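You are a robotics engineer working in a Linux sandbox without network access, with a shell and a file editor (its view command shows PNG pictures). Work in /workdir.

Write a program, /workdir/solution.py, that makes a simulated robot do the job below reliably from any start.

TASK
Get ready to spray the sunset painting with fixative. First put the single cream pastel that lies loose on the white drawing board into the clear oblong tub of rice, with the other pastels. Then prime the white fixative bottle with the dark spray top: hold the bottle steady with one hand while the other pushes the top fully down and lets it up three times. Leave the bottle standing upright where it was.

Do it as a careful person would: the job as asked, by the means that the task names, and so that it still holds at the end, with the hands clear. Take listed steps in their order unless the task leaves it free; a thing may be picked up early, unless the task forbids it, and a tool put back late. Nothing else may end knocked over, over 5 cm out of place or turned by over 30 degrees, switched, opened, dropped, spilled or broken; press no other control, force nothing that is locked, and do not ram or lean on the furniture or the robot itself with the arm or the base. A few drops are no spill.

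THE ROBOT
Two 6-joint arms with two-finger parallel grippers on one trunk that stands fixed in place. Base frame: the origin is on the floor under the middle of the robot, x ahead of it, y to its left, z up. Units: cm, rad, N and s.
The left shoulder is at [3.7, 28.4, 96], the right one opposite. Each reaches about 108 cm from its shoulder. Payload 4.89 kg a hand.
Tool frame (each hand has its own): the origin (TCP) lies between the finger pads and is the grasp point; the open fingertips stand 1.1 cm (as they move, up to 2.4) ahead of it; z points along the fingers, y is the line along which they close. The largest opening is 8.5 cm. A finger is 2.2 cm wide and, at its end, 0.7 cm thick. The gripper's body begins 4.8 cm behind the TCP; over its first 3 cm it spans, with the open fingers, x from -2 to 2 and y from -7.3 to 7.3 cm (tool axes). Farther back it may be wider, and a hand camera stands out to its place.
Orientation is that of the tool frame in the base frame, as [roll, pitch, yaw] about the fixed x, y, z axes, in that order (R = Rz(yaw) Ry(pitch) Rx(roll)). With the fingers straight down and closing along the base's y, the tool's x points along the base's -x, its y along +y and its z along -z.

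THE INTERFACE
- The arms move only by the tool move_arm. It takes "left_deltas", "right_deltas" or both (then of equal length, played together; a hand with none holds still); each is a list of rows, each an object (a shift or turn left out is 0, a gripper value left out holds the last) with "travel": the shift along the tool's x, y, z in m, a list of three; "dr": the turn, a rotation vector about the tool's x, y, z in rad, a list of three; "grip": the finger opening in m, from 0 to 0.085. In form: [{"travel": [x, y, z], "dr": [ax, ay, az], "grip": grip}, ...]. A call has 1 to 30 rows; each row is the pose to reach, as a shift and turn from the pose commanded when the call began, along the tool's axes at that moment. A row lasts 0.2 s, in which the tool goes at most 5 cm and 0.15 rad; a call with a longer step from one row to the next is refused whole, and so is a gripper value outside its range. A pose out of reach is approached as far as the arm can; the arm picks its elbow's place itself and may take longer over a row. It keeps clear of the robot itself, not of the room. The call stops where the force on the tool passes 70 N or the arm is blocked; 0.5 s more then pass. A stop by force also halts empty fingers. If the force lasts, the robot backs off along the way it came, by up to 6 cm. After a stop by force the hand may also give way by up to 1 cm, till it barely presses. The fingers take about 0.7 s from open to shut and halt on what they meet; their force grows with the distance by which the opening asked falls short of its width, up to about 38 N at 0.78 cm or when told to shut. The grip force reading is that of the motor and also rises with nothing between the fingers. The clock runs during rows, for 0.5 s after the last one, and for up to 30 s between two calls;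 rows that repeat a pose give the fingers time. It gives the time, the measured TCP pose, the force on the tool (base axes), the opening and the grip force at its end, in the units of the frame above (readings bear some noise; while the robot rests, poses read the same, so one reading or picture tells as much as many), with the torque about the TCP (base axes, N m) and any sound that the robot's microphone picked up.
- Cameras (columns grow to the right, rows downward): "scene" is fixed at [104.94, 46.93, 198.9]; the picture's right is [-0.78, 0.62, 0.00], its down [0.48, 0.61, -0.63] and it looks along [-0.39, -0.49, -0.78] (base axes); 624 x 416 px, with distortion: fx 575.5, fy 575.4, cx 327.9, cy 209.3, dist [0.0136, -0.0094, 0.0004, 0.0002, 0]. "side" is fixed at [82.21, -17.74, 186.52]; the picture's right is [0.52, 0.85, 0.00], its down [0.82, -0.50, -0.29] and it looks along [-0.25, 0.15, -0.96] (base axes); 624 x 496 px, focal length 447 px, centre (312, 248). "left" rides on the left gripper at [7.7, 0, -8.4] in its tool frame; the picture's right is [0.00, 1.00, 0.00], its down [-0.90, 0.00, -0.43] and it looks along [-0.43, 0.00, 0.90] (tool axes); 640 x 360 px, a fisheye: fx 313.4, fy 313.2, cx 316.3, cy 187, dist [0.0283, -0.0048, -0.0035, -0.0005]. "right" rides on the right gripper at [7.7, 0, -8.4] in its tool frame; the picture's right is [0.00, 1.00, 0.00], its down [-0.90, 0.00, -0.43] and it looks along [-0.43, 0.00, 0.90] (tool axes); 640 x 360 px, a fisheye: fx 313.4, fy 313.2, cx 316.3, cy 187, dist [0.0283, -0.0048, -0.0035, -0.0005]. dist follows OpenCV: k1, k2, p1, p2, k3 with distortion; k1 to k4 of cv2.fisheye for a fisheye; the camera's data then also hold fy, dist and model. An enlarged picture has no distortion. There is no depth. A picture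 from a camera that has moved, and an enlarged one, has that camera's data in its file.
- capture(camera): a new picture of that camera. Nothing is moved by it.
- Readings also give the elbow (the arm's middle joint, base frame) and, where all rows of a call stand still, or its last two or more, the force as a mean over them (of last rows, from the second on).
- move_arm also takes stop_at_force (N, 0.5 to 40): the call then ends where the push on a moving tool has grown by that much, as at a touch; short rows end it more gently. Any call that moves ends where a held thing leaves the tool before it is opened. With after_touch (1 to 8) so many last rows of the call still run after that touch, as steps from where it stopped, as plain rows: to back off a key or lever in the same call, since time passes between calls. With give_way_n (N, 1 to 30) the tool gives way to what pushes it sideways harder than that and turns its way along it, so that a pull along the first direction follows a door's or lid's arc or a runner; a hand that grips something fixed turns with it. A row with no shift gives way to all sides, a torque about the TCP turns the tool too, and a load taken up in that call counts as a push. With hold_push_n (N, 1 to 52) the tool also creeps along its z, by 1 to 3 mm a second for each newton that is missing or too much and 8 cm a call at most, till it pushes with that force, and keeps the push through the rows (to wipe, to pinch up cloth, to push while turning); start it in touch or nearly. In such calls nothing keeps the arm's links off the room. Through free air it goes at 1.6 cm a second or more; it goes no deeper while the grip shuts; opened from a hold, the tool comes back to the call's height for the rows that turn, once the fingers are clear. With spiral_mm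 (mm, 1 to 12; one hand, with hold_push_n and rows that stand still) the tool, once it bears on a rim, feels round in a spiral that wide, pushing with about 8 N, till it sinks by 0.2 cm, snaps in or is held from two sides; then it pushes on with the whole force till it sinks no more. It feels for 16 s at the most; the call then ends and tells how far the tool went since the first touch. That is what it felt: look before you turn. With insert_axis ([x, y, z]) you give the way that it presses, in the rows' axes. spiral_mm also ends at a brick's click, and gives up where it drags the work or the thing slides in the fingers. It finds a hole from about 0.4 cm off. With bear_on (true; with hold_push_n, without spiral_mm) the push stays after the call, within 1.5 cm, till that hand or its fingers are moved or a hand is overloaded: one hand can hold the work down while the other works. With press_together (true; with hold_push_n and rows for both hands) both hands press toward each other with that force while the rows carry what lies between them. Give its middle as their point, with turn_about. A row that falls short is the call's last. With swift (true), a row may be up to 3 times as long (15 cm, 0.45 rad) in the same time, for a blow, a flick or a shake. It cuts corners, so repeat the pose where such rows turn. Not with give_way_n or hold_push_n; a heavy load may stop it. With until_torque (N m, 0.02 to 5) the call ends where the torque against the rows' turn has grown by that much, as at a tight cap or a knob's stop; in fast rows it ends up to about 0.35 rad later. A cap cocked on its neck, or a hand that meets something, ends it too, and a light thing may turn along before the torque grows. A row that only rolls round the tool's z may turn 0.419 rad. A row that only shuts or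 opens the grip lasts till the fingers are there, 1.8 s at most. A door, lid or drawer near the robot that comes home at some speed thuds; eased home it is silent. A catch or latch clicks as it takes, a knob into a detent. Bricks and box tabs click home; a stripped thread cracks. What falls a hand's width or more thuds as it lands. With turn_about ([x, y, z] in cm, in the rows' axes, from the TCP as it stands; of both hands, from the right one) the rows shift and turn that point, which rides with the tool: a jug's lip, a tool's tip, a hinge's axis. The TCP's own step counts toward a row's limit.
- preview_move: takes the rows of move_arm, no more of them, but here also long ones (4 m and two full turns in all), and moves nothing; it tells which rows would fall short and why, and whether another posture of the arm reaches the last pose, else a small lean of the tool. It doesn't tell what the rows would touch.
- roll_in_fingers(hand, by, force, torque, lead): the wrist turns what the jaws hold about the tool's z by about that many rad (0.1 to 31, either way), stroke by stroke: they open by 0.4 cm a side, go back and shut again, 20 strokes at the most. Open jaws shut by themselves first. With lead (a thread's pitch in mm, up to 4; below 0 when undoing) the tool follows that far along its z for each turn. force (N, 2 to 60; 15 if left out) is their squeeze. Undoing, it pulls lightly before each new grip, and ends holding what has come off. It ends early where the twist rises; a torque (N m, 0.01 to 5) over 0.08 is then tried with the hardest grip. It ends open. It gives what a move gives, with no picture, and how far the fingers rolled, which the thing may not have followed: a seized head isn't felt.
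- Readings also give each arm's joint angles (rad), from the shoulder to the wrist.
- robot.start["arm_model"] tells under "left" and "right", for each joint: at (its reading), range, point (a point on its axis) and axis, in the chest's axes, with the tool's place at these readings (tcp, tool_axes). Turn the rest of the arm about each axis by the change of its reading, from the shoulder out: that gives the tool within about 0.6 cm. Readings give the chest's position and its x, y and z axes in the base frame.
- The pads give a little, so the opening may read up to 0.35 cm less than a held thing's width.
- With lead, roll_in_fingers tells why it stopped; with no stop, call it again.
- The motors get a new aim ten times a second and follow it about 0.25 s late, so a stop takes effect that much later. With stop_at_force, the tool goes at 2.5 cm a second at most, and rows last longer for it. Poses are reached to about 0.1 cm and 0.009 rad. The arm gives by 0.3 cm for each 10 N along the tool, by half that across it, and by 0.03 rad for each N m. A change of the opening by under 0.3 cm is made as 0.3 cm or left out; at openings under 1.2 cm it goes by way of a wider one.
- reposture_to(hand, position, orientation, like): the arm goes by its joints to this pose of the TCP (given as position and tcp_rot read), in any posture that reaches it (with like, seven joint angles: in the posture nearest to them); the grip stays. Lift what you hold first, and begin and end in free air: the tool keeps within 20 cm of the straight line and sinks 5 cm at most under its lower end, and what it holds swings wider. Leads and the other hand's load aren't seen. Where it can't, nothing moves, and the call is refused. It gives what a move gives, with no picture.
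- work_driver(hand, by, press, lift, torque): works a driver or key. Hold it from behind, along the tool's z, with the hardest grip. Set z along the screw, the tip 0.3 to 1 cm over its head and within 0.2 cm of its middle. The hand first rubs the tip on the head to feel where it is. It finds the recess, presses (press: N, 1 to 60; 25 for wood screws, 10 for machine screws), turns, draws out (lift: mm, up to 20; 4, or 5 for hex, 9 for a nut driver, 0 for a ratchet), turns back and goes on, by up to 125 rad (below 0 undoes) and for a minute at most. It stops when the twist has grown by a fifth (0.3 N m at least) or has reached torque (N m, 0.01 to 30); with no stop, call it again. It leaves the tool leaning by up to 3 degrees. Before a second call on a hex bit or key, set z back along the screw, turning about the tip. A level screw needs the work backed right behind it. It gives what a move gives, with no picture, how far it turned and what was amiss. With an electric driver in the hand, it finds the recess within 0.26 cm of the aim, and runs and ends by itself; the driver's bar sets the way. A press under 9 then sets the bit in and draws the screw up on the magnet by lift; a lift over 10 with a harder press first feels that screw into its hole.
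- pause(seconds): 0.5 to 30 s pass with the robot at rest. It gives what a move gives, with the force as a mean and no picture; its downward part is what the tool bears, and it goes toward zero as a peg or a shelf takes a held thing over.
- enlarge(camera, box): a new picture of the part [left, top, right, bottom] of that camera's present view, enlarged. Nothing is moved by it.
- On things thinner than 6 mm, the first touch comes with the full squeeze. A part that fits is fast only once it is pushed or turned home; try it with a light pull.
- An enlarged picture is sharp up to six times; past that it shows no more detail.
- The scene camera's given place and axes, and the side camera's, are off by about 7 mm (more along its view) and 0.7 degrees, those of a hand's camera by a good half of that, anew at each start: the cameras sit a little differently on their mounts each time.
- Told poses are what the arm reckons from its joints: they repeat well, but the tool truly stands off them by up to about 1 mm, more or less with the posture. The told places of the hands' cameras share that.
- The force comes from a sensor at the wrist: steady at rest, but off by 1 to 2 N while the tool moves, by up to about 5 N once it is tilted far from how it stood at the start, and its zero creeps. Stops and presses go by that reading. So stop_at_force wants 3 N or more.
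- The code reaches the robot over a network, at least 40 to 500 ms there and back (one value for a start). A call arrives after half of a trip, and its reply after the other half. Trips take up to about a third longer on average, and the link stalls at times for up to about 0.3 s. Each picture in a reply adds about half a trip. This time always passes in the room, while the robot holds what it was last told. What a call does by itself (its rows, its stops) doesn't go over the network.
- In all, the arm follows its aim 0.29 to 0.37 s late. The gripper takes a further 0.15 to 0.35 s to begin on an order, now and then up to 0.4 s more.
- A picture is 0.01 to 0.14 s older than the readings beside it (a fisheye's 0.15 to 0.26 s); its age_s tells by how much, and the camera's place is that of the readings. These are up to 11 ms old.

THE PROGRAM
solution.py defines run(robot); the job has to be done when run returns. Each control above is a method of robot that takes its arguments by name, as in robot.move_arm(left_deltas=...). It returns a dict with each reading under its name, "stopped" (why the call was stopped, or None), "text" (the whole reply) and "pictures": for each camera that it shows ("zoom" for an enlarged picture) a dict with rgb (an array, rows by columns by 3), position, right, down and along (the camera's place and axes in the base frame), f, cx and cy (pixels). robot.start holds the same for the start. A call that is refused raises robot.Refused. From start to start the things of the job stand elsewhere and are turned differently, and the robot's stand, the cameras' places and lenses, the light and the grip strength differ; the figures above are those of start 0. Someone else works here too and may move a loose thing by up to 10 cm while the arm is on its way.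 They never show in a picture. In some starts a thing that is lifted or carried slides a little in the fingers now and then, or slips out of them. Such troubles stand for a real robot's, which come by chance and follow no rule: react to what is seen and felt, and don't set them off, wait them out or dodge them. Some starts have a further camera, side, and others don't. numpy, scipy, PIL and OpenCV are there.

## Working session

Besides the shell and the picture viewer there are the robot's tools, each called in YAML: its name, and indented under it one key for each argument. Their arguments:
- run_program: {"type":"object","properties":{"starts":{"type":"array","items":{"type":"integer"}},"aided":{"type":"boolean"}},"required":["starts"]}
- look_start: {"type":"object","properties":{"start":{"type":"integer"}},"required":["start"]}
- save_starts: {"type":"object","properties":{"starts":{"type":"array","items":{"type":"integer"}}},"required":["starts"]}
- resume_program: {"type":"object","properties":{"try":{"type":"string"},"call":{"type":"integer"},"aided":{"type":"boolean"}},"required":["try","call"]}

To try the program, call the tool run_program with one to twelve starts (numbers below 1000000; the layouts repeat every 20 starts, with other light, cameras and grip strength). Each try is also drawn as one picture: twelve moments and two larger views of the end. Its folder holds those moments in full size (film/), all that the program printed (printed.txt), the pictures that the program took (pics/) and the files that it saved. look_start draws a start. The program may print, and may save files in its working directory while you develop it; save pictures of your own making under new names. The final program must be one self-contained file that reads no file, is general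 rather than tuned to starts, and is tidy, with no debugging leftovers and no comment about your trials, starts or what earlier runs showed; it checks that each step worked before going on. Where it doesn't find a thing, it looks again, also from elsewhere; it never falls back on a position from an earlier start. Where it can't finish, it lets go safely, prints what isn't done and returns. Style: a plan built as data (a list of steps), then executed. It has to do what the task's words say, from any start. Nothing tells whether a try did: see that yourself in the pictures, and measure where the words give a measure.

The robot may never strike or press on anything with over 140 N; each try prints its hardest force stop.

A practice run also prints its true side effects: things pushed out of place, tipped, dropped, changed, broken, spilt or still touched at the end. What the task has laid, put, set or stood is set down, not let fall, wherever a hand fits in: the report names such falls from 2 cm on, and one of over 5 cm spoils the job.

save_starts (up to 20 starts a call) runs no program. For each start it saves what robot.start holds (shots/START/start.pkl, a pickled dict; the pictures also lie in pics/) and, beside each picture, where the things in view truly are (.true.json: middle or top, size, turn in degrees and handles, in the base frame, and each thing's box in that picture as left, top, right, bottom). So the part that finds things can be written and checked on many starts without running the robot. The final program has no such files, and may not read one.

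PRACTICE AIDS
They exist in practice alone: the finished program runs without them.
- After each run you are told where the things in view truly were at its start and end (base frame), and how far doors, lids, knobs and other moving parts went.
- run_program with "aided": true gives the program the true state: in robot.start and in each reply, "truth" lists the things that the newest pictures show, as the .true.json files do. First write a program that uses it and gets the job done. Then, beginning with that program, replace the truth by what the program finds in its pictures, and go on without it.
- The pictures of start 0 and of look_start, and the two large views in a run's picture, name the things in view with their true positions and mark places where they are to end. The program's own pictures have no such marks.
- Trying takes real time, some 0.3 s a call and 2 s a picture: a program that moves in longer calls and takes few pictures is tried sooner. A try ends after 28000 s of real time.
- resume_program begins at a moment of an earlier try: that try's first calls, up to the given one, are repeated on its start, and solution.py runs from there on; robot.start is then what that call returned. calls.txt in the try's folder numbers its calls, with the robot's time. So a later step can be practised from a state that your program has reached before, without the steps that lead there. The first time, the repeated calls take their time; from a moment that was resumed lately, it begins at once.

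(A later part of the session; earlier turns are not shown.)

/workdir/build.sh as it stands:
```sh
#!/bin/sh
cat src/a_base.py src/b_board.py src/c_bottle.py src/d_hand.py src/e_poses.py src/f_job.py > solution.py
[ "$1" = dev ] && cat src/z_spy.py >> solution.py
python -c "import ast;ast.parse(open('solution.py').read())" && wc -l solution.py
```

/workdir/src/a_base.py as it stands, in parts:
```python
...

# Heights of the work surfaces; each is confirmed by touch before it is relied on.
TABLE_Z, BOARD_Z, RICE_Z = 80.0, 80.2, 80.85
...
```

```bash
cd /workdir && cat src/c_bottle.py src/d_hand.py
```

```text
# ---------------------------------------------------------------- finding the bottle

# Radius and heights of the outline: the white body, the dark collar and the dark head.
BOTTLE_OUTLINE = [(BOTTLE_RADIUS, np.linspace(0.7, 13.5, 12)), (1.35, [15.8, 16.4, 17.0]),
                  (0.75, [19.0, 19.5, 20.0])]
# Level edges that face the camera: radius, height, and +1 where the lighter side is above.
BOTTLE_RINGS = [(BOTTLE_RADIUS, 0.1, 1), (BOTTLE_RADIUS, 1.7, -1), (BOTTLE_RADIUS, 2.35, 1),
                (BOTTLE_RADIUS, 9.9, -1), (BOTTLE_RADIUS, 12.05, 1), (1.35, 15.4, -1)]
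# The print on the label: from and to (degrees round from the nozzle), bottom and top, and how dark.
LABEL = [(-82, 262, 1.7, 2.4, 0.7), (47, 133, 7.1, 9.0, 0.3), (42, 138, 5.1, 6.2, 0.1),
         (57, 90, 3.8, 4.6, 0.3), (90, 123, 3.8, 4.6, 0.65), (70, 110, 2.9, 3.3, 0.3),
         (166, 234, 7.6, 8.9, 0.17), (177, 227, 3.5, 5.7, 0.3),
         (-60, 0, 9.1, 9.4, 0.25), (-65, 0, 5.4, 7.8, 0.2)]


def bottle_match(view, image, places, gap):
    """How well an upright bottle at each place explains the edges of a view.

    Gives the summed match of the edges in sight and their number; the two
    sides of an edge are sampled a gap (cm) away from it.
    """
    foot = at_height(places, TABLE_Z)[:, None]
    toward = at_height(view.position - foot, 0)
    distance = np.maximum(np.linalg.norm(toward, axis=-1, keepdims=True), BOTTLE_RADIUS + 0.1)
    toward /= distance
    across = np.cross(UP, toward)

    def contrast(first, second):
        (a, seen_a), (b, seen_b) = view.sample(first, image), view.sample(second, image)
        return np.tanh((a - b) / 0.35), seen_a & seen_b

    parts = []
    for (radius, heights), side in product(BOTTLE_OUTLINE, (1, -1)):
        sine = radius / distance
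        normal = toward * sine + side * across * np.sqrt(1 - sine ** 2)
        edge = foot + radius * normal + np.outer(heights, UP)
        value, seen = contrast(edge - gap * normal, edge + gap * normal)
        parts.append((np.abs(value) if radius == BOTTLE_RADIUS else -value, seen))
    turns = np.linspace(-0.95, 0.95, 7)[:, None]
    for radius, height, sign in BOTTLE_RINGS:
        edge = foot + radius * (toward * np.cos(turns) + across * np.sin(turns)) + height * UP
        value, seen = contrast(edge + gap * UP, edge - gap * UP)
        parts.append((sign * value, seen))
    values, seen = (np.concatenate(p, 1) for p in zip(*parts))
    return (values * seen).sum(1), seen.sum(1)


def find_bottle(views, centre, half):
    """Best fit of the upright bottle within a square round a centre."""
    best, step = np.asarray(centre, float)[:2], 0.8 if half > 16 else 0.4
    while True:
        places = grid(best, half, step).reshape(-1, 2)
        middle, total, count = at_height(best, TABLE_Z + BOTTLE_HEIGHT / 2), 0, 0
        for view in views:
            gap = max(0.6 * step, 1.2 / view.pixels_per_cm(middle), 0.08)
            image = brightness(view.smoothed(middle, 0.5 * gap))
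            match, seen = bottle_match(view, image, places, gap)
            total, count = total + match, count + seen
        score = total / np.maximum(count + 10, 40)
        best = places[np.argmax(score)]
        if step < 0.06:
            return Found(at_height(best, TABLE_Z), 0.0, float(score.max()))
        half, step = 2.5 * step, step / 2.8


def find_nozzle(view, bottle):
    """Which way the nozzle points, told by the part of the label that faces the camera."""
    degrees, heights = np.arange(0, 360, 2), np.arange(1.0, 9.7, 0.1)
    label = np.zeros((len(heights), len(degrees)))
    for start, end, bottom, top, dark in LABEL:
        label[np.ix_((bottom <= heights) & (heights <= top), (degrees - start) % 360 <= end - start)] = dark
    facing, window = heading_of(view.position - bottle), np.arange(-28, 29)
    outward = np.array([direction(facing + np.radians(2 * column)) for column in window])
    grey, seen = view.sample(bottle + BOTTLE_RADIUS * outward + heights[:, None, None] * UP,
                             view.smoothed(bottle, 0.04).mean(-1))
    rows = seen.all(1)
    if rows.mean() < 0.7:
        return Found(bottle, 0.0, 0.0)

    def pattern(darkness):
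        darkness = blur(darkness, 2)
        return darkness - darkness.mean(1, keepdims=True)

    paper = ndimage.grey_closing(grey[rows], (27, 1))
    shown = pattern(1 - grey[rows] / (paper + 1))
    scores = [likeness(shown, pattern(label[rows].take(window + column, 1, mode="wrap")))
              for column in range(len(degrees))]
    return Found(bottle, wrap(facing - np.radians(degrees[np.argmax(scores)])), max(scores))


def bare_table(view, board, near):
    """Points of the bare table top beside the board, the nearest to a given point first."""
    plane = at_height(grid(near, 45, 1.0), TABLE_Z)
    light, seen = view.sample(plane, brightness(view.smoothed(near, 0.4)))
    beside = seen & (np.abs(board_distance(plane, board) - 11) < 4.5)
    order = np.argsort(level_distance(plane[beside], near))
    wood = seen & (light < np.median(light[beside][order[:250]]) + 0.55)
    bare = ndimage.binary_erosion(wood, disc(BOTTLE_RADIUS + 2, 1.0))
    return plane[beside][order][bare[beside][order]]

# ---------------------------------------------------------------- the hands

class Failure(Exception):
    """The job cannot go on."""


    """A step did not work out; the plan goes on from the named step."""

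    def __init__(self, step, why):
        super().__init__(why)
        self.step = step


def box_corners(x, y, z):
    return np.array(list(product(x, y, z)), float)


def finger_parts(opening):
    """Corners, in the tool frame, of convex parts that make up the two fingers."""
    pad, tip = opening / 2, tip_ahead(opening)
    parts = [
        np.r_[box_corners((-1.1, 1.1), (pad, pad + 0.8), [tip]),
              box_corners((-1.1, 1.1), (pad, pad + 1.5), (tip - 1.2, tip - 3.8))],
        np.r_[box_corners((-2.0, 2.0), (pad, pad + 1.9), [tip - 3.8]),
              box_corners((-2.0, 2.0), (pad, pad + 3.2), (tip - 4.7, tip - 6.0))],
        np.r_[box_corners((-2.0, 2.0), (pad, pad + 3.2), [tip - 6.0]),
              box_corners((-2.0, 2.0), (0.0, max(pad + 3.2, 6.0)), [-8.0])],
    ]
    return [part * (1, side, 1) for part in parts for side in (1, -1)]


class Hand:
    """One arm with its gripper and camera.  Both hands share the newest readings."""

    WRIST_TO_TCP, WRIST_LINK, PLANE_OFFSET, LONGEST_STRETCH = 24.2, 10.0, 13.4, 80.3

    def __init__(self, robot, name, readings):
        self.robot, self.name, self.readings = robot, name, readings
        self.base = np.add(robot.start["arm_model"][name]["point"][0], robot.start["chest position"])
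        self.offset = -np.sign(self.base[1]) * self.PLANE_OFFSET
        self.rest = self.position, self.axes
        self.lens = robot.start["pictures"][name]
        self.mount = {k: self.lens[k] @ self.axes for k in ("right", "down", "along")}
        self.mount["position"] = (self.lens["position"] - self.position) @ self.axes
        self.shift, self.backdrop, self.calibrations = np.zeros(3), 0.0, 0
        self.calibrate(self.lens)

    @property
    def position(self):
        return np.array(self.readings[self.name + "_position"], float)

    @property
    def axes(self):
        return Rotation.from_euler("xyz", self.readings[self.name + "_tcp_rot"]).as_matrix()

    @property
    def opening(self):
        return float(self.readings[self.name + "_grip_width"])

    @property
    def force(self):
        return np.array(self.readings[self.name + "_contact_force"], float)

    @property
    def tip(self):
        return self.position + self.axes[:, 2] * tip_ahead(self.opening)

    # -- reach

    def heading_to(self, point):
        """Heading of the plane in which the arm bends when it reaches for a point."""
        distance = max(level_distance(point, self.base), 2 * self.PLANE_OFFSET)
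        return heading_of(np.asarray(point)[:2] - self.base[:2]) - np.arcsin(self.offset / distance)

    def reaches(self, position, axes):
        wrist = position - self.WRIST_TO_TCP * axes[:, 2]
        sideways = direction(self.heading_to(wrist) + np.pi / 2)
        link = np.cross(axes[:, 2], sideways)
        wrist = wrist - self.WRIST_LINK * link / np.linalg.norm(link) - self.offset * sideways
        return np.linalg.norm(wrist - self.base) < self.LONGEST_STRETCH

    # -- moving

    def step_by(self, travel, turn=(0.0, 0.0, 0.0), speed=15.0, grip=None, dwell=0, **options):
        """One straight move, given in the base frame; tells why it stopped early, if it did."""
        travel, turn = np.asarray(travel) @ self.axes, np.asarray(turn) @ self.axes
        count = np.ceil(max(np.linalg.norm(travel) / (0.2 * speed), np.linalg.norm(turn) / 0.12, 1))
        count = int(min(count, 30 - dwell))
        shares = list(np.arange(1, count + 1) / count) + [1.0] * dwell
        rows = [{"travel": (travel * s / 100).tolist(), "dr": (turn * s).tolist()} for s in shares]
        if grip is not None:
            rows = [dict(row, grip=float(np.clip(grip, 0, WIDE_OPEN)) / 100) for row in rows]
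        reply = self.robot.move_arm(**{self.name + "_deltas": rows}, **options)
        self.readings.update(reply, heard=reply.get("heard") or "")
        return reply["stopped"]

    def move(self, position, axes=None, holding=None, **options):
        """Go straight to a pose through free air.

        Returns False where the thing of the width given as holding has left the fingers.
        """
        axes = self.axes if axes is None else axes
        for attempt in range(4):
            travel = position - self.position
            turn = turn_between(self.axes, axes)
            if attempt and np.linalg.norm(travel) < 0.35 and np.linalg.norm(turn) < 0.03:
                return True
            stopped = self.step_by(travel, turn, **options)
            if holding is not None and not self.holds(holding):
                return False
            if stopped and "force" in stopped:
                raise Failure(f"the {self.name} hand ran into something")
        if np.linalg.norm(position - self.position) > 1.5:
            raise Failure(f"the {self.name} hand cannot get to {np.round(position)}")
        return True

    def feel(self, travel, speed=1.2, force=3.5):
        """Go slowly by travel; tells whether a touch ended the move."""
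        stopped = self.step_by(travel, speed=speed, stop_at_force=force)
        return bool(stopped) and "force" in stopped

    def grip(self, opening):
        self.step_by(np.zeros(3), grip=opening, dwell=1)

    def holds(self, width):
        return abs(self.opening + 0.05 - width) < 0.3 and self.readings[self.name + "_grip_force"] > 3

    # -- looking

    def calibrate(self, picture):
        if self.opening > WIDE_OPEN - 0.1 and self.calibrations < 3:
            self.backdrop = np.maximum(self.backdrop, np.mean(picture["rgb"], -1))
            shift = camera_shift(View(picture), self.backdrop, self.position, self.axes)
            if shift is not None:
                self.shift, self.calibrations = shift, self.calibrations + 1

    def view_of(self, picture):
        """The picture as a view in which the hand's own fingers, and what they hold, are blanked."""
        tip = tip_ahead(self.opening)
        parts = finger_parts(self.opening)
        if self.opening < 1.6:
            parts.append(box_corners((-2.4, 2.4), (-0.8, 0.8), (tip, tip - 2)))
        return View(picture, self.shift, [self.position + part @ self.axes.T for part in parts])

    def look(self):
        picture = self.robot.capture(camera=self.name)["pictures"][self.name]
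        self.calibrate(picture)
        return self.view_of(picture)

    def look_closely(self, centre, radius):
        """Enlarged view of the board round a centre."""
        camera = dict(self.lens, **{k: self.axes @ v for k, v in self.mount.items()})
        camera["position"] = camera["position"] + self.position
        ring = [at_height(centre, BOARD_Z) + radius * direction(a) for a in np.arange(16) * np.pi / 8]
        u, v = View(camera, self.shift).project(np.array(ring))
        rows, columns = self.lens["rgb"].shape[:2]
        left, right = np.clip([u.min(), u.max()], 0, columns).astype(int).tolist()
        top, bottom = np.clip([v.min(), v.max()], 0, rows).astype(int).tolist()
        if min(right - left, bottom - top) < 20:
            return self.look()
        reply = self.robot.enlarge(camera=self.name, box=[left, top, right, bottom])
        return self.view_of(reply["pictures"]["zoom"])
```

```bash
cd /workdir && cat src/e_poses.py
```

```text
# ---------------------------------------------------------------- choosing poses

# Where the TCP is when the fingertips touch the ground, how the tool stands, how far the
# fingers are open before or after, and how wide the pastel is between them.
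Pinch = namedtuple("Pinch", "position heading lean opening width")

HOVER = 8.0          # how far back along the fingers the hand waits and looks
ROOM = 0.9           # wanted gap between the hand and the tub
MOST_TURN = 2.3      # of the hand about the vertical, from straight along the arm
MIST_SPREAD = 0.2    # wanted angle between the nozzle and the edge of the board
AIM_SLACK = 0.2      # how nearly the bottle is turned to a heading


def hand_outline(opening):
    """Points all over the fingers, the palm, the camera and the wrist, in the tool frame."""
    parts = finger_parts(opening) + [box_corners((-3.8, 3.8), (-4.0, 4.0), (-7.8, -17.0)),
                                     box_corners((4.0, 10.2), (-3.0, 3.0), (-7.0, -13.0)),
                                     box_corners((-6.0, 6.0), (-6.0, 6.0), (-17.0, -30.0))]
    points = np.concatenate([np.linspace(a, b, 9) for part in parts for a, b in combinations(part, 2)])
    return np.unique(points.round(2), axis=0)


def clearance(points, tub, bottle):
    """Least gap from points to the tub's wall and to a wide berth round the bottle."""
    wall = np.hypot(outside_oblong(points, tub.place, tub.yaw, RIM_HALF, RIM_CORNER),
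                    np.maximum(points[:, 2] - RIM_Z, 0))
    berth = np.hypot(np.maximum(level_distance(points, bottle) - BOTTLE_RADIUS, 0),
                     np.maximum(points[:, 2] - TOP_Z, 0)) - 1.5
    return min(wall.min(), berth.min())


def pinch_at(point, heading, lean, opening, width):
    """The pinch that has the lowest part of the pads on both sides of a point on the ground."""
    tip, slope = tip_ahead(opening), np.sin(lean)
    pads = tool_axes(heading, lean) @ (1.4 * slope, 0.0, tip)
    height = point[2] + tip * np.cos(lean) + 1.1 * abs(slope)
    return Pinch(at_height(point - pads, height), heading, lean, opening, width)


def axes_of(pinch):
    return tool_axes(pinch.heading, pinch.lean)


def over_rim(pinch):
    """Place straight above a pinch at which the fingertips pass over the tub's rim."""
    return at_height(pinch.position, pinch_at(RIM_Z * UP, *pinch[1:]).position[2] + 1.0)


def can_do(hand, pinch):
    axes = axes_of(pinch)
    places = pinch.position, over_rim(pinch), pinch.position - HOVER * axes[:, 2]
    return (abs(wrap(pinch.heading - hand.heading_to(pinch.position))) < MOST_TURN
            and all(hand.reaches(place, axes) for place in places))


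def choose_grasp(hand, pastel, tub, bottle):
    """The plainest pinch on the pastel that keeps clear: by its sides, skewed, leant or by its ends."""
    ways = [(np.radians(flip + skew), PASTEL_WIDTH, abs(skew) / 45)
            for flip in (0, 180) for skew in (0, 15, -15, 30, -30)]
    ways += [(np.radians(turn), PASTEL_LENGTH, 0.8) for turn in (90, -90)]
    options = []
    for turn, width, awkwardness in ways:
        opening = PASTEL_WIDTH + (PASTEL_LENGTH - PASTEL_WIDTH) * abs(np.sin(turn)) + 1.4
        outline = hand_outline(opening)
        for lean in np.radians([0, 12, -12, 24, -24]):
            pinch = pinch_at(pastel.place, pastel.yaw + turn, lean, opening, width)
            if not can_do(hand, pinch):
                continue
            axes = axes_of(pinch)
            gap = min(clearance(pinch.position + (outline - (0, 0, back)) @ axes.T, tub, bottle)
                      for back in (0, 3))
            cost = (awkwardness + 1.3 * abs(lean) + 4 * max(ROOM - gap, 0)
                    + 0.2 * np.linalg.norm(turn_between(hand.axes, axes)))
            if gap > 0.2:
                options.append((cost, pinch))
    if not options:
        raise Failure("the right hand cannot get at the pastel")
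    return min(options, key=lambda option: option[0])[1]


def choose_laying(hand, grasp, rice, tub, bottle):
    """The pinch that lays the pastel on the barest rice at which the hand keeps clear of the wall."""
    opening = grasp.width + 0.8
    outline, offsets = hand_outline(opening), grid((0, 0), 3.2, rice.step)
    chosen = in_tub(rice.plane, tub) & np.all(np.indices(rice.crowding.shape) % 2 == 0, 0)
    spots, options = rice.plane[chosen], []
    for turn in np.radians(np.arange(-165, 181, 15)):
        half = np.array([PASTEL_LENGTH, opening + 1.4]) / 2
        footprint = outside_oblong(offsets, np.zeros(2), grasp.heading + turn, half, 0.5) < 0
        crowding = mean_under(footprint, rice.crowding, np.ones(chosen.shape))[0][chosen]
        costs = 4 * crowding + 0.01 * level_distance(spots, tub.place) + 0.12 * abs(turn)
        options += [(cost + 3 * tilt, spot, turn, tilt)
                    for tilt in (0.0, 0.35) for cost, spot in zip(costs, spots) if cost < 3]
    for _, spot, turn, tilt in sorted(options, key=lambda option: option[0]):
        pinch = pinch_at(spot, grasp.heading + turn, grasp.lean + tilt, opening, grasp.width)
        if can_do(hand, pinch):
            if clearance(pinch.position + outline @ axes_of(pinch).T, tub, bottle) > ROOM:
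                return pinch
    raise Failure("the right hand reaches no free spot in the tub")


def pushing_pose(hand, bottle, height):
    """Pose of the shut hand with its fingertips so far above the spray top."""
    axes = tool_axes(hand.heading_to(bottle), np.radians(18))
    return at_height(bottle, TOP_Z + height) - tip_ahead(0) * axes[:, 2], axes


def can_push(hand, bottle, margin):
    outward = direction(hand.heading_to(bottle))
    return hand.reaches(*pushing_pose(hand, bottle + margin * outward, 3.0))


def safe_aim(nozzle, bottle, board):
    """Heading for the nozzle, as near as may be to its own, at which the mist misses the board."""
    middle = heading_of(board.mean(0) - bottle[:2])
    offsets = board - bottle[:2]
    bearings = wrap(np.arctan2(offsets[:, 1], offsets[:, 0]) - middle)
    low, high, aim = bearings.min() - MIST_SPREAD, bearings.max() + MIST_SPREAD, wrap(nozzle - middle)
    if not low < aim < high:
        return nozzle
    return middle + (low - AIM_SLACK if aim - low < high - aim else high + AIM_SLACK)
```

```bash
cd /workdir && cat src/f_job.py
```

```text
# ---------------------------------------------------------------- the job

WORKSPACE = (75.0, 0.0), 60.0    # middle and half side of the square ahead of the robot
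# Shifts (ahead, left) and turns of the hand for looking again from elsewhere.
VIEWPOINTS = [(0, 0, 0.0), (2, 4, -1.2), (-14, 4, 0.0), (0, -4, 1.0), (4, 10, -0.4)]
HOLD_Z = TABLE_Z + 9.0           # where the left hand holds the bottle
HOLD_LEAN = np.radians(60)
MOST_TWIST = 1.1                 # how far the left hand turns the bottle in one hold


class Job:
    """What is known of the things, and the steps that the plan is made of."""

    def __init__(self, robot):
        self.robot = robot
        readings = dict(robot.start)
        self.left, self.right = (Hand(robot, name, readings) for name in ("left", "right"))
        self.board = self.tub = self.rice = self.pastel = self.grasp = None
        self.bottle = self.nozzle = self.home = self.home_nozzle = self.table_view = self.heading = None
        self.pastel_held = self.pastel_laid = self.bottle_held = self.bottle_moved = False
        self.strokes = self.bottle_searches = 0

    # -- looking round

    def survey(self):
        """Find the board and, roughly, the bottle."""
        hands = {hand.name: hand for hand in (self.left, self.right)}
        pictures = self.robot.start["pictures"]
        for ahead, aside, turn in VIEWPOINTS:
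            if ahead or aside:
                for hand in hands.values():
                    hand.move(hand.rest[0] + (8 + ahead, aside, 0), tool_axes(turn, 0.3))
                pictures = {name: self.robot.capture(camera=name)["pictures"][name] for name in pictures}
            views = [hands[name].view_of(picture) if name in hands else View(picture)
                     for name, picture in pictures.items()]
            self.board = find_board(views, *WORKSPACE)
            fits = [fit for fit in (find_bottle([view], *WORKSPACE) for view in views)
                    if fit.score > BOTTLE_SCORE]
            if fits and np.sum(level_distance(self.board, self.right.base) < 88) > 100:
                support = [sum(other.score for other in fits if level_distance(fit.place, other.place) < 5)
                           + fit.score for fit in fits]
                self.bottle = fits[np.argmax(support)].place
                return
        raise Failure("the drawing board or the bottle is nowhere to be seen")

    def check_camera(self):
        """Show the right camera its fingertips against the light room, to learn its true place."""
        right = self.right
        for turn, lean in ((0.0, 0.9), (-0.4, 1.1), (0.4, 0.5)):
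            if right.calibrations:
                return
            right.move(right.rest[0] + (14, 0, 0), tool_axes(turn, lean))
            right.look()

    @staticmethod
    def look_down(hand, centre, back, height, viewpoint=VIEWPOINTS[0]):
        """Bring the open hand over the table so that its camera looks down at a centre."""
        ahead, aside, turn = viewpoint
        if hand.position[2] < RIM_Z + 4:
            hand.move(at_height(hand.position, RIM_Z + 5), speed=8)
        heading = hand.heading_to(centre)
        axes = tool_axes(heading + turn)
        place = at_height(centre, height) - back * direction(heading + turn)
        place += ahead * direction(heading) + aside * direction(heading + np.pi / 2)
        while not hand.reaches(place, axes) and level_distance(place, hand.base) > 45:
            place -= direction(heading)
        hand.move(place, axes, grip=WIDE_OPEN)

    # -- the pastel

    def see_tub(self, view, centre, half):
        """Note the tub and its bare rice, if it shows in a view."""
        tub = find_tub(view, centre, half)
        if tub.score > TUB_SCORE:
            self.tub, self.rice = tub, map_rice(view, tub)
        return tub.score > TUB_SCORE

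    def see_pastel(self, view, centre, half):
        """Note the pastel, if it shows in a view: in the tub, on the board or beside the board."""
        def outside_tub(points):
            return outside_oblong(points, self.tub.place, self.tub.yaw, RICE_HALF, RICE_CORNER) > 0.6

        grounds = [(BOARD_Z, outside_tub),
                   (TABLE_Z, lambda p: (np.abs(board_distance(p, self.board) - 6.5) < 6) & outside_tub(p))]
        if self.pastel_laid:
            grounds.insert(0, (RICE_Z, lambda p: in_tub(p, self.tub)))
        for ground, allowed in grounds:
            pastel = find_pastel(view, centre, half, ground, allowed)
            if pastel:
                self.pastel = pastel
                return True
        return False

    def find_things(self):
        """Look down on the board for the tub and the pastel."""
        right = self.right
        if self.pastel is None:
            centre = self.board[level_distance(self.board, right.base) < 88].mean(0)
        else:
            centre = (self.pastel.place[:2] + self.tub.place[:2]) / 2
        tub_seen = False
        for viewpoint in VIEWPOINTS:
            self.look_down(right, centre, 8, 114, viewpoint)
            middle = (right.position + 8 * direction(right.heading_to(centre)))[:2]
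            view = right.look_closely(middle, 25)
            if not tub_seen and self.see_tub(view, middle, 25):
                tub_seen = self.see_tub(right.look_closely(self.tub.place, 15), self.tub.place, 3)
            if tub_seen and self.see_pastel(view, middle, 26):
                return
        if not (tub_seen and self.pastel_laid):
            raise Failure("the " + ("pastel" if tub_seen else "tub") + " is nowhere to be seen")
        print("The pastel left the fingers in the tub and shows nowhere else; going on.")
        self.pastel = self.pastel._replace(place=self.tub.place)

    def aim_at_pastel(self):
        """Hover over the pastel and look again until two looks agree."""
        right = self.right
        if self.pastel.place[2] == RICE_Z:
            raise Again(PARK, "the pastel lies in the tub")
        self.pastel_laid = False
        for attempt in range(3):
            self.hover()
            place = self.pastel.place
            pastel = find_pastel(right.look_closely(place, 7), place, 4, place[2])
            if pastel is None:
                break
            self.pastel = pastel
            if level_distance(pastel.place, place) < 1.0:
                return
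        raise Again(FIND, "the pastel is not where it was seen")

    def hover(self):
        self.grasp = choose_grasp(self.right, self.pastel, self.tub, self.bottle)
        axes = axes_of(self.grasp)
        self.right.move(self.grasp.position - HOVER * axes[:, 2], axes, grip=self.grasp.opening)

    def pick_pastel(self):
        """Come down round the pastel until the fingertips touch, shut them and lift it."""
        self.hover()
        right, grasp = self.right, self.grasp
        touched = (right.feel(grasp.position + 1.2 * UP - right.position, speed=2.5, force=5)
                   or right.feel(-2.0 * UP))
        if not touched or abs(right.position[2] - grasp.position[2]) > 0.45:
            raise Again(FIND, "the fingers did not come down on the board beside the pastel")
        right.step_by((0.16 + tip_ahead(grasp.width) - tip_ahead(grasp.opening)) * UP)
        right.grip(grasp.width - 0.25)
        if not right.holds(grasp.width):
            right.grip(grasp.opening)
            raise Again(FIND, "the fingers did not shut on the pastel")
        self.pastel_held = True
        self.carry_pastel(at_height(right.position, over_rim(grasp)[2]))

    def carry_pastel(self, position, axes=None):
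        self.right.move(position, axes, holding=self.grasp.width, speed=8)
        self.check_pastel_held()

    def check_pastel_held(self):
        if not self.right.holds(self.grasp.width):
            self.leave_pastel()
            if "crash" in self.right.readings["heard"]:
                raise Failure("the pastel broke")
            raise Again(FIND, "the pastel slipped out of the fingers")

    def leave_pastel(self):
        """Note that the pastel has left the fingers where they are now."""
        tip, tub = self.right.tip, self.tub
        self.pastel, self.pastel_held = self.pastel._replace(place=tip), False
        self.pastel_laid = outside_oblong(tip, tub.place, tub.yaw, RIM_HALF, RIM_CORNER) < 3

    def set_pastel_down(self, pinch):
        """Lower the brittle pastel gently and let it go; False where it meets something too early."""
        right = self.right
        self.carry_pastel(over_rim(pinch), axes_of(pinch))
        for height, speed in ((1.8, 1.5), (0.3, 0.5)):
            if right.feel(pinch.position + height * UP - right.position, speed):
                break
        self.check_pastel_held()
        if right.position[2] - pinch.position[2] > 1.3:
            self.carry_pastel(over_rim(pinch))
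            return False
        right.grip(pinch.opening)
        self.leave_pastel()
        right.move(over_rim(pinch), speed=6)
        return True

    def put_pastel_back(self):
        if not self.set_pastel_down(self.grasp):
            raise Failure("the place that the pastel came from is taken")

    def lay_pastel(self):
        """Carry the pastel over a free spot, see that the tub is still there, and lay it down."""
        right = self.right
        laying = choose_laying(right, self.grasp, self.rice, self.tub, self.bottle)
        self.carry_pastel(over_rim(laying), axes_of(laying))
        if not same_as_mapped(right.look_closely(self.tub.place, 15), self.rice):
            self.put_pastel_back()
            raise Again(FIND, "the tub is not where it was seen")
        if not self.set_pastel_down(laying):
            self.rice.crowding[level_distance(self.rice.plane, right.tip) < 1.5] = 1
            raise Again(LAY, "the pastel did not come down on the rice")

    def check_pastel(self):
        right, place = self.right, self.pastel.place
        self.look_down(right, self.tub.place, 2, 100)
        view = right.look_closely(self.tub.place, 14)
        if not find_pastel(view, place, 6, RICE_Z, lambda points: in_tub(points, self.tub)):
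            raise Again(FIND, "the pastel does not show in the tub")

    def park_right(self):
        self.right.move(at_height(self.right.position, max(self.right.position[2], TOP_Z + 4)))
        self.right.move(*self.right.rest, grip=0)

    # -- the bottle

    def locate_bottle(self):
        """Look down on the bottle and the table round it."""
        left = self.left
        for viewpoint in VIEWPOINTS:
            self.look_down(left, self.bottle, 17, 116, viewpoint)
            self.table_view = left.look()
            fit = find_bottle([self.table_view], self.bottle, 15 if viewpoint is VIEWPOINTS[0] else 40)
            if fit.score > BOTTLE_SCORE:
                self.bottle, self.nozzle = fit.place, None
                self.heading = left.heading_to(self.bottle) - 0.2 * (self.bottle_searches % 3)
                self.bottle_searches += 1
                left.move(*self.holding_pose(17, 19))
                return
        raise Failure("no upright bottle is to be seen")

    def holding_pose(self, back, above=0.0):
        """Pose of the left hand so far short of, and above, its hold on the bottle."""
        place = at_height(self.bottle - back * direction(self.heading), HOLD_Z + above)
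        return place, tool_axes(self.heading, HOLD_LEAN)

    def see_bottle(self):
        """Look for the bottle and its label from where the left hand is."""
        view = self.left.look()
        fit = find_bottle([view], self.bottle, 2)
        wider = find_bottle([view], self.bottle, 13)
        if wider.score > fit.score + 0.05:
            fit = wider
        if fit.score < BOTTLE_SCORE - 0.12:
            self.back_off()
            raise Again(LOCATE, "the bottle is not where it was seen")
        self.bottle, label = fit.place, find_nozzle(view, fit.place)
        if label.score > LABEL_SCORE:
            self.nozzle = label.yaw

    def back_off(self):
        """Open the left hand and draw it straight back from the bottle, then up."""
        left, ahead = self.left, direction(self.heading)
        self.release_bottle()
        left.move(left.position - max(12 - (self.bottle - left.position) @ ahead, 0) * ahead, speed=8)
        left.move(at_height(left.position - 6 * ahead, HOLD_Z + 19))

    def approach_bottle(self):
        """Bring the open fingers round the bottle, looking again on the way."""
        left, ahead = self.left, direction(self.heading)
        for attempt in range(10):
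            offset = self.bottle - left.position
            back, aside = offset @ ahead, abs(np.cross(ahead, offset)[2])
            if abs(back - 0.3) < 0.8 and aside < 0.4 and attempt:
                return
            if left.position[2] > HOLD_Z + 8 or back > 19:
                left.move(*self.holding_pose(17, 6), speed=10)
            elif back < 6 and aside > 1.3:
                left.move(left.position - (8 - back) * ahead, speed=6)
            elif back > 10 or aside > 1.3:
                left.move(*self.holding_pose(8), speed=10)
            else:
                left.move(*self.holding_pose(0.3), speed=8)
            self.see_bottle()
        raise Failure("the left hand does not get round the bottle")

    def swing_left(self, turn):
        """Turn the left hand, with the bottle if it holds it, about the bottle's axis."""
        left, spin = self.left, Rotation.from_rotvec(turn * UP).as_matrix()
        left.move(self.bottle + spin @ (left.position - self.bottle), spin @ left.axes)
        self.heading += turn

    def hold_bottle(self, swing=0.0):
        """Take hold of the bottle, with the hand swung about so far from straight along the arm."""
        left = self.left
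        turn = left.heading_to(self.bottle) + swing - self.heading
        if abs(turn) > 0.45:
            self.release_bottle()
            self.swing_left(turn)
        if self.bottle_held:
            return
        self.approach_bottle()
        if self.nozzle is None:
            self.back_off()
            raise Again(LOCATE, "the label does not tell where the nozzle points")
        if not self.bottle_moved:
            self.home, self.home_nozzle = self.bottle, self.nozzle
        left.grip(BOTTLE_WIDTH - 1.0)
        self.bottle_held = True
        if not left.holds(BOTTLE_WIDTH):
            self.back_off()
            raise Again(LOCATE, "the fingers did not shut on the bottle")

    def release_bottle(self):
        if self.bottle_held:
            self.left.step_by(np.zeros(3), grip=BOTTLE_WIDTH + 0.6, dwell=3)
            self.left.grip(WIDE_OPEN)
            self.bottle_held = False

    def stand_bottle_at(self, goal):
        """Carry the held bottle just above the table, set it down, open the hand and look."""
        left = self.left
        in_hand = at_height(self.bottle - left.position, 0)
        self.bottle_moved = True
        if (left.move(left.position + 1.0 * UP, holding=BOTTLE_WIDTH, speed=4)
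                and left.move(at_height(goal - in_hand, left.position[2]), holding=BOTTLE_WIDTH, speed=6)):
            if not left.feel(-2.0 * UP) and left.holds(BOTTLE_WIDTH):
                left.move(left.position + 2.0 * UP, speed=4)
                self.bottle = at_height(left.position + in_hand, TABLE_Z)
                raise Failure("there is no table under the bottle")
        self.bottle = at_height(left.position + in_hand, TABLE_Z)
        self.release_bottle()
        self.see_bottle()

    def point_nozzle(self, heading):
        """Turn the bottle on the spot until its nozzle has this heading."""
        for attempt in range(5):
            turn = float(np.clip(wrap(heading - self.nozzle), -MOST_TWIST, MOST_TWIST))
            if abs(turn) < AIM_SLACK:
                return
            self.hold_bottle(swing=-max(turn, 0))
            self.bottle_moved = True
            self.swing_left(turn)
            self.nozzle += turn
            self.see_bottle()
        raise Failure("the bottle does not turn with the hand")

    def bring_bottle(self):
        """Hold the bottle where the right hand reaches its top."""
        for attempt in range(5):
            self.hold_bottle()
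            if self.strokes == STROKES or can_push(self.right, self.bottle, 0.5):
                return
            places = bare_table(self.table_view, self.board, self.bottle)
            goal = next((place for place in places if can_push(self.right, place, 2.0)), None)
            if goal is None:
                raise Failure("there is no room for the bottle where both hands reach it")
            self.stand_bottle_at(goal)
        raise Failure("the bottle does not get within reach of the right hand")

    def turn_nozzle_away(self):
        if self.strokes < STROKES:
            self.point_nozzle(safe_aim(self.nozzle, self.bottle, self.board))

    def turn_bottle_back(self):
        self.point_nozzle(self.home_nozzle)

    def aim_at_top(self):
        """Bring the shut right fingertips over the spray top."""
        right = self.right
        if self.strokes == STROKES:
            return
        position, axes = pushing_pose(right, self.bottle, 3.0)
        right.move(position - 4 * axes[:, 2], axes, grip=0)
        fit = find_bottle([right.look()], self.bottle, 1.5)
        if fit.score > BOTTLE_SCORE - 0.2:
            self.bottle = fit.place

    def push_top(self, stroke):
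        """Push the top down until it goes no further, and let it up."""
        right, step = self.right, 0.4
        if self.strokes >= stroke:
            return
        if not self.left.holds(BOTTLE_WIDTH):
            self.park_right()
            self.release_bottle()
            raise Again(BRING, "the bottle is no longer in the left hand")
        right.move(*pushing_pose(right, self.bottle, 1.2), speed=6)
        unloaded = right.force[2]
        touched = right.feel(-2.0 * UP)
        first, pushed, bottomed = right.tip[2], 0.0, False
        while touched and not bottomed and pushed < 5 and right.tip[2] > TOP_Z - 1.2:
            before = right.tip[2]
            right.step_by(-step * UP, speed=2, dwell=1)
            pushed += step
            firm = first - right.tip[2] > 0.7 * PUMP_TRAVEL or right.force[2] - unloaded > 48
            bottomed = firm and before - right.tip[2] < 0.06
        last = right.tip[2]
        right.step_by((pushed + 1.2) * UP, speed=5, dwell=2)
        if not (bottomed and TOP_Z - 1.2 < last < TOP_Z + 0.15):
            raise Again(AIM, "the spray top did not go all the way down")
        self.strokes += 1

    def return_bottle(self):
        """Leave the bottle where it first stood."""
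        for attempt in range(5):
            if level_distance(self.bottle, self.home) < 1.2:
                self.release_bottle()
                return
            self.hold_bottle()
            self.stand_bottle_at(self.home)
        raise Failure("the bottle does not get back to its place")

    def check_bottle(self):
        self.left.move(self.left.position - 11 * direction(self.heading), speed=8)
        self.see_bottle()
        if level_distance(self.bottle, self.home) > 2.0 and self.bottle_moved:
            raise Again(RETURN, "the bottle is not at its place")

    def park_left(self):
        if self.left.position[2] < HOLD_Z + 8:
            self.back_off()
        self.left.move(*self.left.rest)

    # -- giving up

    def let_go(self):
        """Set down whatever is held, and take the hands away."""
        actions = [self.park_right, self.park_left]
        if self.pastel_held:
            actions.insert(0, self.put_pastel_back)
        if self.bottle_held:
            actions.insert(1, partial(self.left.feel, -2.0 * UP))
        for action in actions:
            try:
                action()
            except (Again, Failure, self.robot.Refused) as trouble:
                print(f"While letting go: {trouble}.")


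# ---------------------------------------------------------------- the plan

Step = namedtuple("Step", "name action")

FIND, LAY, PARK = "find the pastel and the tub", "lay the pastel in the tub", "take the right hand away"
LOCATE, BRING = "find the bottle", "hold the bottle where both hands reach it"
AIM, RETURN = "aim at the spray top", "stand the bottle where it was"

PLAN = [
    Step("survey the table", Job.survey),
    Step("check the right camera", Job.check_camera),
    Step(FIND, Job.find_things),
    Step("aim at the pastel", Job.aim_at_pastel),
    Step("pick up the pastel", Job.pick_pastel),
    Step(LAY, Job.lay_pastel),
    Step("see that the pastel lies in the tub", Job.check_pastel),
    Step(PARK, Job.park_right),
    Step(LOCATE, Job.locate_bottle),
    Step(BRING, Job.bring_bottle),
    Step("point the nozzle away from the board", Job.turn_nozzle_away),
    Step(AIM, Job.aim_at_top),
    Step("push the top the first time", partial(Job.push_top, stroke=1)),
    Step("push the top the second time", partial(Job.push_top, stroke=2)),
    Step("push the top the third time", partial(Job.push_top, stroke=3)),
    Step("take the right hand off the top", Job.park_right),
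    Step("turn the bottle as it was", Job.turn_bottle_back),
    Step(RETURN, Job.return_bottle),
    Step("see that the bottle stands upright", Job.check_bottle),
    Step("take the left hand away", Job.park_left),
]
MOST_SETBACKS = 6    # for each step that the plan goes back to


def run(robot):
    job, names = Job(robot), [step.name for step in PLAN]
    index, setbacks = 0, Counter()
    try:
        while index < len(PLAN):
            try:
                PLAN[index].action(job)
                index += 1
            except Again as again:
                setbacks[again.step] += 1
                if setbacks[again.step] > MOST_SETBACKS:
                    raise Failure(str(again)) from again
                print(f"Because {again}, next: {again.step}.")
                index = names.index(again.step)
    except (Failure, robot.Refused) as trouble:
        print(f"Stopped, because {trouble}. Not done: {'; '.join(names[index:])}.")
        job.let_go()
    else:
        print("Done: the pastel lies in the tub, and the primed bottle stands where it was.")
```

```bash
cd /workdir && sed -i 's/^# Heights of the work surfaces; each is confirmed by touch before it is relied on\./# Heights of the work surfaces; things are taken from them and set down on them by touch./' src/a_base.py && ./build.sh && (python -m pyflakes solution.py 2>/dev/null || echo "no pyflakes or issues") ; awk 'length>110' solution.py | wc -l; grep -n "open(\|pickle\|truth\|imwrite\|np.save\|import " solution.py; python - <<'E'
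import ast,re
src=open('/workdir/solution.py').read()
t=ast.parse(src)
names=[]
for n in ast.walk(t):
    if isinstance(n,(ast.FunctionDef,ast.ClassDef)): names.append(n.name)
for n in t.body:
    if isinstance(n,ast.Assign):
        for x in ast.walk(n.targets[0]):
            if isinstance(x,ast.Name): names.append(x.id)
for nm in sorted(set(names)):
    c=len(re.findall(r'\b'+nm+r'\b',src))
    if c<2: print('unused',nm)
E
tail -30 solution.py
```

```text
1237 solution.py
no pyflakes or issues
0
7:from collections import Counter, namedtuple
8:from functools import partial
9:from itertools import combinations, product
11:import cv2
12:import numpy as np
13:from scipy import ndimage
14:from scipy.spatial import KDTree
15:from scipy.spatial.transform import Rotation
    Step("push the top the second time", partial(Job.push_top, stroke=2)),
    Step("push the top the third time", partial(Job.push_top, stroke=3)),
    Step("take the right hand off the top", Job.park_right),
    Step("turn the bottle as it was", Job.turn_bottle_back),
    Step(RETURN, Job.return_bottle),
    Step("see that the bottle stands upright", Job.check_bottle),
    Step("take the left hand away", Job.park_left),
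]
MOST_SETBACKS = 6    # for each step that the plan goes back to


def run(robot):
    job, names = Job(robot), [step.name for step in PLAN]
    index, setbacks = 0, Counter()
    try:
        while index < len(PLAN):
            try:
                PLAN[index].action(job)
                index += 1
            except Again as again:
                setbacks[again.step] += 1
                if setbacks[again.step] > MOST_SETBACKS:
                    raise Failure(str(again)) from again
                print(f"Because {again}, next: {again.step}.")
                index = names.index(again.step)
    except (Failure, robot.Refused) as trouble:
        print(f"Stopped, because {trouble}. Not done: {'; '.join(names[index:])}.")
        job.let_go()
    else:
        print("Done: the pastel lies in the tub, and the primed bottle stands where it was.")
```

run_program:
  starts: [100,101,102,103,104,105,106,107,108,109,110,111]

```text
start 100: the program ran to its end; ended at 124 s after 81 calls; force stops 0; side effects: none; picture: runs/015_start100/film.png
truly, at the start (base frame, cm): cream pastel middle [78.0, -9.8, 80.7], turned 0.0 degrees; rice tub middle [80.8, -26.9, 82.8], turned -48.0 degrees; fixative bottle middle [66.5, 8.6, 89.0], turned 87.0 degrees; fixative pump middle [66.5, 8.6, 99.6], slid to -0.0 (shut 0.0, open 0.6)
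truly, at the end (base frame, cm): cream pastel middle [77.5, -20.3, 81.7], turned -49.0 degrees; rice tub middle [80.8, -26.9, 82.8], turned -48.0 degrees; fixative bottle middle [66.6, 8.8, 89.0], turned 86.0 degrees; fixative pump middle [66.6, 8.8, 99.6], slid to -0.0 (shut 0.0, open 0.6)
truly, parts that move: fixative pump slides from 0 (shut) to 6 (open) mm: -0 at the start, -0 to 6 on the way, -0 at the end
Done: the pastel lies in the tub, and the primed bottle stands where it was.

start 101: the program ran to its end; ended at 139 s after 86 calls; force stops 0; side effects: none; picture: runs/015_start101/film.png
truly, at the start (base frame, cm): cream pastel middle [71.9, -18.6, 80.7], turned -96.0 degrees; rice tub middle [82.5, -27.8, 82.8], turned -41.0 degrees; fixative bottle middle [70.1, 13.1, 89.0], turned -139.0 degrees; fixative pump middle [70.1, 13.1, 99.6], slid to -0.0 (shut 0.0, open 0.6)
truly, at the end (base frame, cm): cream pastel middle [82.3, -25.7, 81.6], turned -112.0 degrees; rice tub middle [82.5, -27.8, 82.8], turned -41.0 degrees; fixative bottle middle [70.1, 13.1, 89.0], turned -139.0 degrees; fixative pump middle [70.1, 13.1, 99.6], slid to -0.0 (shut 0.0, open 0.6)
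truly, parts that move: fixative pump slides from 0 (shut) to 6 (open) mm: -0 at the start, -0 to 6 on the way, -0 at the end
Because the pastel is not where it was seen, next: find the pastel and the tub.
Because the pastel is not where it was seen, next: find the pastel and the tub.
Done: the pastel lies in the tub, and the primed bottle stands where it was.

start 102: the program ran to its end; ended at 156 s after 96 calls; force stops 0; side effects: none; picture: runs/015_start102/film.png
truly, at the start (base frame, cm): cream pastel middle [78.8, -0.2, 80.7], turned 160.0 degrees; rice tub middle [85.3, -18.5, 82.8], turned -146.0 degrees; fixative bottle middle [91.1, 27.2, 89.0], turned 64.0 degrees; fixative pump middle [91.1, 27.2, 99.6], slid to -0.0 (shut 0.0, open 0.6)
truly, at the end (base frame, cm): cream pastel middle [87.6, -18.7, 81.7], turned 141.0 degrees; rice tub middle [85.3, -18.5, 82.8], turned -146.0 degrees; fixative bottle middle [91.0, 27.2, 89.0], turned 63.0 degrees; fixative pump middle [91.0, 27.2, 99.6], slid to -0.0 (shut 0.0, open 0.6)
truly, parts that move: fixative pump slides from 0 (shut) to 6 (open) mm: -0 at the start, -0 to 6 on the way, -0 at the end
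Done: the pastel lies in the tub, and the primed bottle stands where it was.

start 103: the program ran to its end; ended at 142 s after 85 calls; force stops 0; side effects: none; picture: runs/015_start103/film.png
truly, at the start (base frame, cm): cream pastel middle [65.6, -10.1, 80.7], turned 68.0 degrees; rice tub middle [81.5, -18.2, 82.8], turned 36.0 degrees; fixative bottle middle [89.3, 38.5, 89.0], turned 55.0 degrees; fixative pump middle [89.3, 38.5, 99.6], slid to -0.0 (shut 0.0, open 0.6)
truly, at the end (base frame, cm): cream pastel middle [75.5, -21.7, 81.7], turned 33.0 degrees; rice tub middle [81.5, -18.2, 82.8], turned 36.0 degrees; fixative bottle middle [89.3, 38.6, 89.0], turned 55.0 degrees; fixative pump middle [89.3, 38.6, 99.6], slid to -0.0 (shut 0.0, open 0.6)
truly, parts that move: fixative pump slides from 0 (shut) to 6 (open) mm: -0 at the start, -0 to 6 on the way, -0 at the end
Done: the pastel lies in the tub, and the primed bottle stands where it was.

start 104: the program ran to its end; ended at 136 s after 86 calls; force stops 0; side effects: none; picture: runs/015_start104/film.png
truly, at the start (base frame, cm): cream pastel middle [71.2, -15.8, 80.7], turned 127.0 degrees; rice tub middle [81.5, -25.9, 82.8], turned 50.0 degrees; fixative bottle middle [80.5, 20.0, 89.0], turned -93.0 degrees; fixative pump middle [80.5, 20.0, 99.6], slid to -0.0 (shut 0.0, open 0.6)
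truly, at the end (base frame, cm): cream pastel middle [76.3, -31.2, 81.7], turned 61.0 degrees; rice tub middle [81.5, -25.9, 82.8], turned 50.0 degrees; fixative bottle middle [80.7, 19.9, 89.0], turned -92.0 degrees; fixative pump middle [80.7, 19.9, 99.6], slid to -0.0 (shut 0.0, open 0.6)
truly, parts that move: fixative pump slides from 0 (shut) to 6 (open) mm: -0 at the start, -0 to 6 on the way, -0 at the end
Done: the pastel lies in the tub, and the primed bottle stands where it was.

start 105: the program ran to its end; ended at 198 s after 107 calls; force stops 0; side effects: none; picture: runs/015_start105/film.png
truly, at the start (base frame, cm): cream pastel middle [66.8, -11.8, 80.7], turned 3.0 degrees; rice tub middle [80.7, -17.5, 82.8], turned 39.0 degrees; fixative bottle middle [80.0, 28.5, 89.0], turned 76.0 degrees; fixative pump middle [80.0, 28.5, 99.6], slid to -0.0 (shut 0.0, open 0.6)
truly, at the end (base frame, cm): cream pastel middle [73.9, -20.0, 81.7], turned 31.0 degrees; rice tub middle [80.7, -17.5, 82.8], turned 39.0 degrees; fixative bottle middle [79.1, 28.6, 89.0], turned 76.0 degrees; fixative pump middle [79.1, 28.6, 99.6], slid to -0.0 (shut 0.0, open 0.6)
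truly, parts that move: fixative pump slides from 0 (shut) to 6 (open) mm: -0 at the start, -0 to 6 on the way, -0 at the end
Because the pastel does not show in the tub, next: find the pastel and the tub.
The pastel left the fingers in the tub and shows nowhere else; going on.
Because the pastel lies in the tub, next: take the right hand away.
Done: the pastel lies in the tub, and the primed bottle stands where it was.

start 106: the program ran to its end; ended at 121 s after 72 calls; force stops 0; side effects: none; picture: runs/015_start106/film.png
truly, at the start (base frame, cm): cream pastel middle [71.6, -10.5, 80.7], turned 70.0 degrees; rice tub middle [83.3, -22.0, 82.8], turned 131.0 degrees; fixative bottle middle [77.0, 8.4, 89.0], turned 84.0 degrees; fixative pump middle [77.0, 8.4, 99.6], slid to -0.0 (shut 0.0, open 0.6)
truly, at the end (base frame, cm): cream pastel middle [87.4, -27.9, 81.6], turned 130.0 degrees; rice tub middle [83.3, -22.0, 82.8], turned 131.0 degrees; fixative bottle middle [77.0, 8.4, 89.0], turned 84.0 degrees; fixative pump middle [77.0, 8.4, 99.6], slid to -0.0 (shut 0.0, open 0.6)
truly, parts that move: fixative pump slides from 0 (shut) to 6 (open) mm: -0 at the start, -0 to 6 on the way, -0 at the end
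Done: the pastel lies in the tub, and the primed bottle stands where it was.

start 107: the program ran to its end; ended at 157 s after 88 calls; force stops 0; side effects: none; picture: runs/015_start107/film.png
truly, at the start (base frame, cm): cream pastel middle [77.9, -5.6, 80.7], turned 67.0 degrees; rice tub middle [82.4, -24.4, 82.8], turned -133.0 degrees; fixative bottle middle [81.5, 36.4, 89.0], turned 91.0 degrees; fixative pump middle [81.5, 36.4, 99.6], slid to -0.0 (shut 0.0, open 0.6)
truly, at the end (base frame, cm): cream pastel middle [87.3, -19.7, 81.6], turned 60.0 degrees; rice tub middle [82.4, -24.4, 82.8], turned -133.0 degrees; fixative bottle middle [81.4, 36.4, 89.0], turned 89.0 degrees; fixative pump middle [81.4, 36.4, 99.6], slid to -0.0 (shut 0.0, open 0.6)
truly, parts that move: fixative pump slides from 0 (shut) to 6 (open) mm: -0 at the start, -0 to 6 on the way, -0 at the end
Done: the pastel lies in the tub, and the primed bottle stands where it was.

start 108: the program ran to its end; ended at 126 s after 74 calls; force stops 0; side effects: none; picture: runs/015_start108/film.png
truly, at the start (base frame, cm): cream pastel middle [84.5, -9.2, 80.7], turned 140.0 degrees; rice tub middle [79.8, -22.4, 82.8], turned -67.0 degrees; fixative bottle middle [67.5, 12.8, 89.0], turned 26.0 degrees; fixative pump middle [67.5, 12.8, 99.6], slid to -0.0 (shut 0.0, open 0.6)
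truly, at the end (base frame, cm): cream pastel middle [77.4, -15.5, 81.6], turned -167.0 degrees; rice tub middle [79.8, -22.4, 82.8], turned -67.0 degrees; fixative bottle middle [67.5, 12.9, 89.0], turned 27.0 degrees; fixative pump middle [67.5, 12.9, 99.6], slid to -0.0 (shut 0.0, open 0.6)
truly, parts that move: fixative pump slides from 0 (shut) to 6 (open) mm: -0 at the start, -0 to 6 on the way, -0 at the end
Done: the pastel lies in the tub, and the primed bottle stands where it was.

start 109: the program ran to its end; ended at 148 s after 75 calls; force stops 0; side effects: none; picture: runs/015_start109/film.png
truly, at the start (base frame, cm): cream pastel middle [78.4, -7.8, 80.7], turned -50.0 degrees; rice tub middle [89.3, -18.0, 82.8], turned -147.0 degrees; fixative bottle middle [74.4, 12.6, 89.0], turned -103.0 degrees; fixative pump middle [74.4, 12.6, 99.6], slid to -0.0 (shut 0.0, open 0.6)
truly, at the end (base frame, cm): cream pastel middle [91.2, -17.9, 81.5], turned -35.0 degrees; rice tub middle [89.3, -18.0, 82.8], turned -147.0 degrees; fixative bottle middle [74.4, 12.6, 89.0], turned -103.0 degrees; fixative pump middle [74.4, 12.6, 99.6], slid to -0.0 (shut 0.0, open 0.6)
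truly, parts that move: fixative pump slides from 0 (shut) to 6 (open) mm: -0 at the start, -0 to 6 on the way, -0 at the end
Done: the pastel lies in the tub, and the primed bottle stands where it was.

start 110: the program ran to its end; ended at 161 s after 86 calls; force stops 0; side effects: none; picture: runs/015_start110/film.png
truly, at the start (base frame, cm): cream pastel middle [73.0, -8.6, 80.7], turned -105.0 degrees; rice tub middle [86.6, -14.3, 82.8], turned -153.0 degrees; fixative bottle middle [85.1, 34.4, 89.0], turned 53.0 degrees; fixative pump middle [85.1, 34.4, 99.6], slid to -0.0 (shut 0.0, open 0.6)
truly, at the end (base frame, cm): cream pastel middle [90.6, -14.4, 81.5], turned -163.0 degrees; rice tub middle [86.6, -14.3, 82.8], turned -153.0 degrees; fixative bottle middle [85.2, 34.3, 89.0], turned 52.0 degrees; fixative pump middle [85.2, 34.3, 99.6], slid to -0.0 (shut 0.0, open 0.6)
truly, parts that move: fixative pump slides from 0 (shut) to 6 (open) mm: -0 at the start, -0 to 6 on the way, -0 at the end
Done: the pastel lies in the tub, and the primed bottle stands where it was.

start 111: the program ran to its end; ended at 122 s after 74 calls; force stops 0; side effects: none; picture: runs/015_start111/film.png
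truly, at the start (base frame, cm): cream pastel middle [74.2, -10.4, 80.7], turned -99.0 degrees; rice tub middle [80.9, -21.8, 82.8], turned -136.0 degrees; fixative bottle middle [68.4, 14.9, 89.0], turned -62.0 degrees; fixative pump middle [68.4, 14.9, 99.6], slid to -0.0 (shut 0.0, open 0.6)
truly, at the end (base frame, cm): cream pastel middle [82.6, -21.4, 81.7], turned -111.0 degrees; rice tub middle [80.9, -21.8, 82.8], turned -136.0 degrees; fixative bottle middle [68.4, 14.9, 89.0], turned -62.0 degrees; fixative pump middle [68.4, 14.9, 99.6], slid to -0.0 (shut 0.0, open 0.6)
truly, parts that move: fixative pump slides from 0 (shut) to 6 (open) mm: -0 at the start, -0 to 6 on the way, -0 at the end
Done: the pastel lies in the tub, and the primed bottle stands where it was.
```

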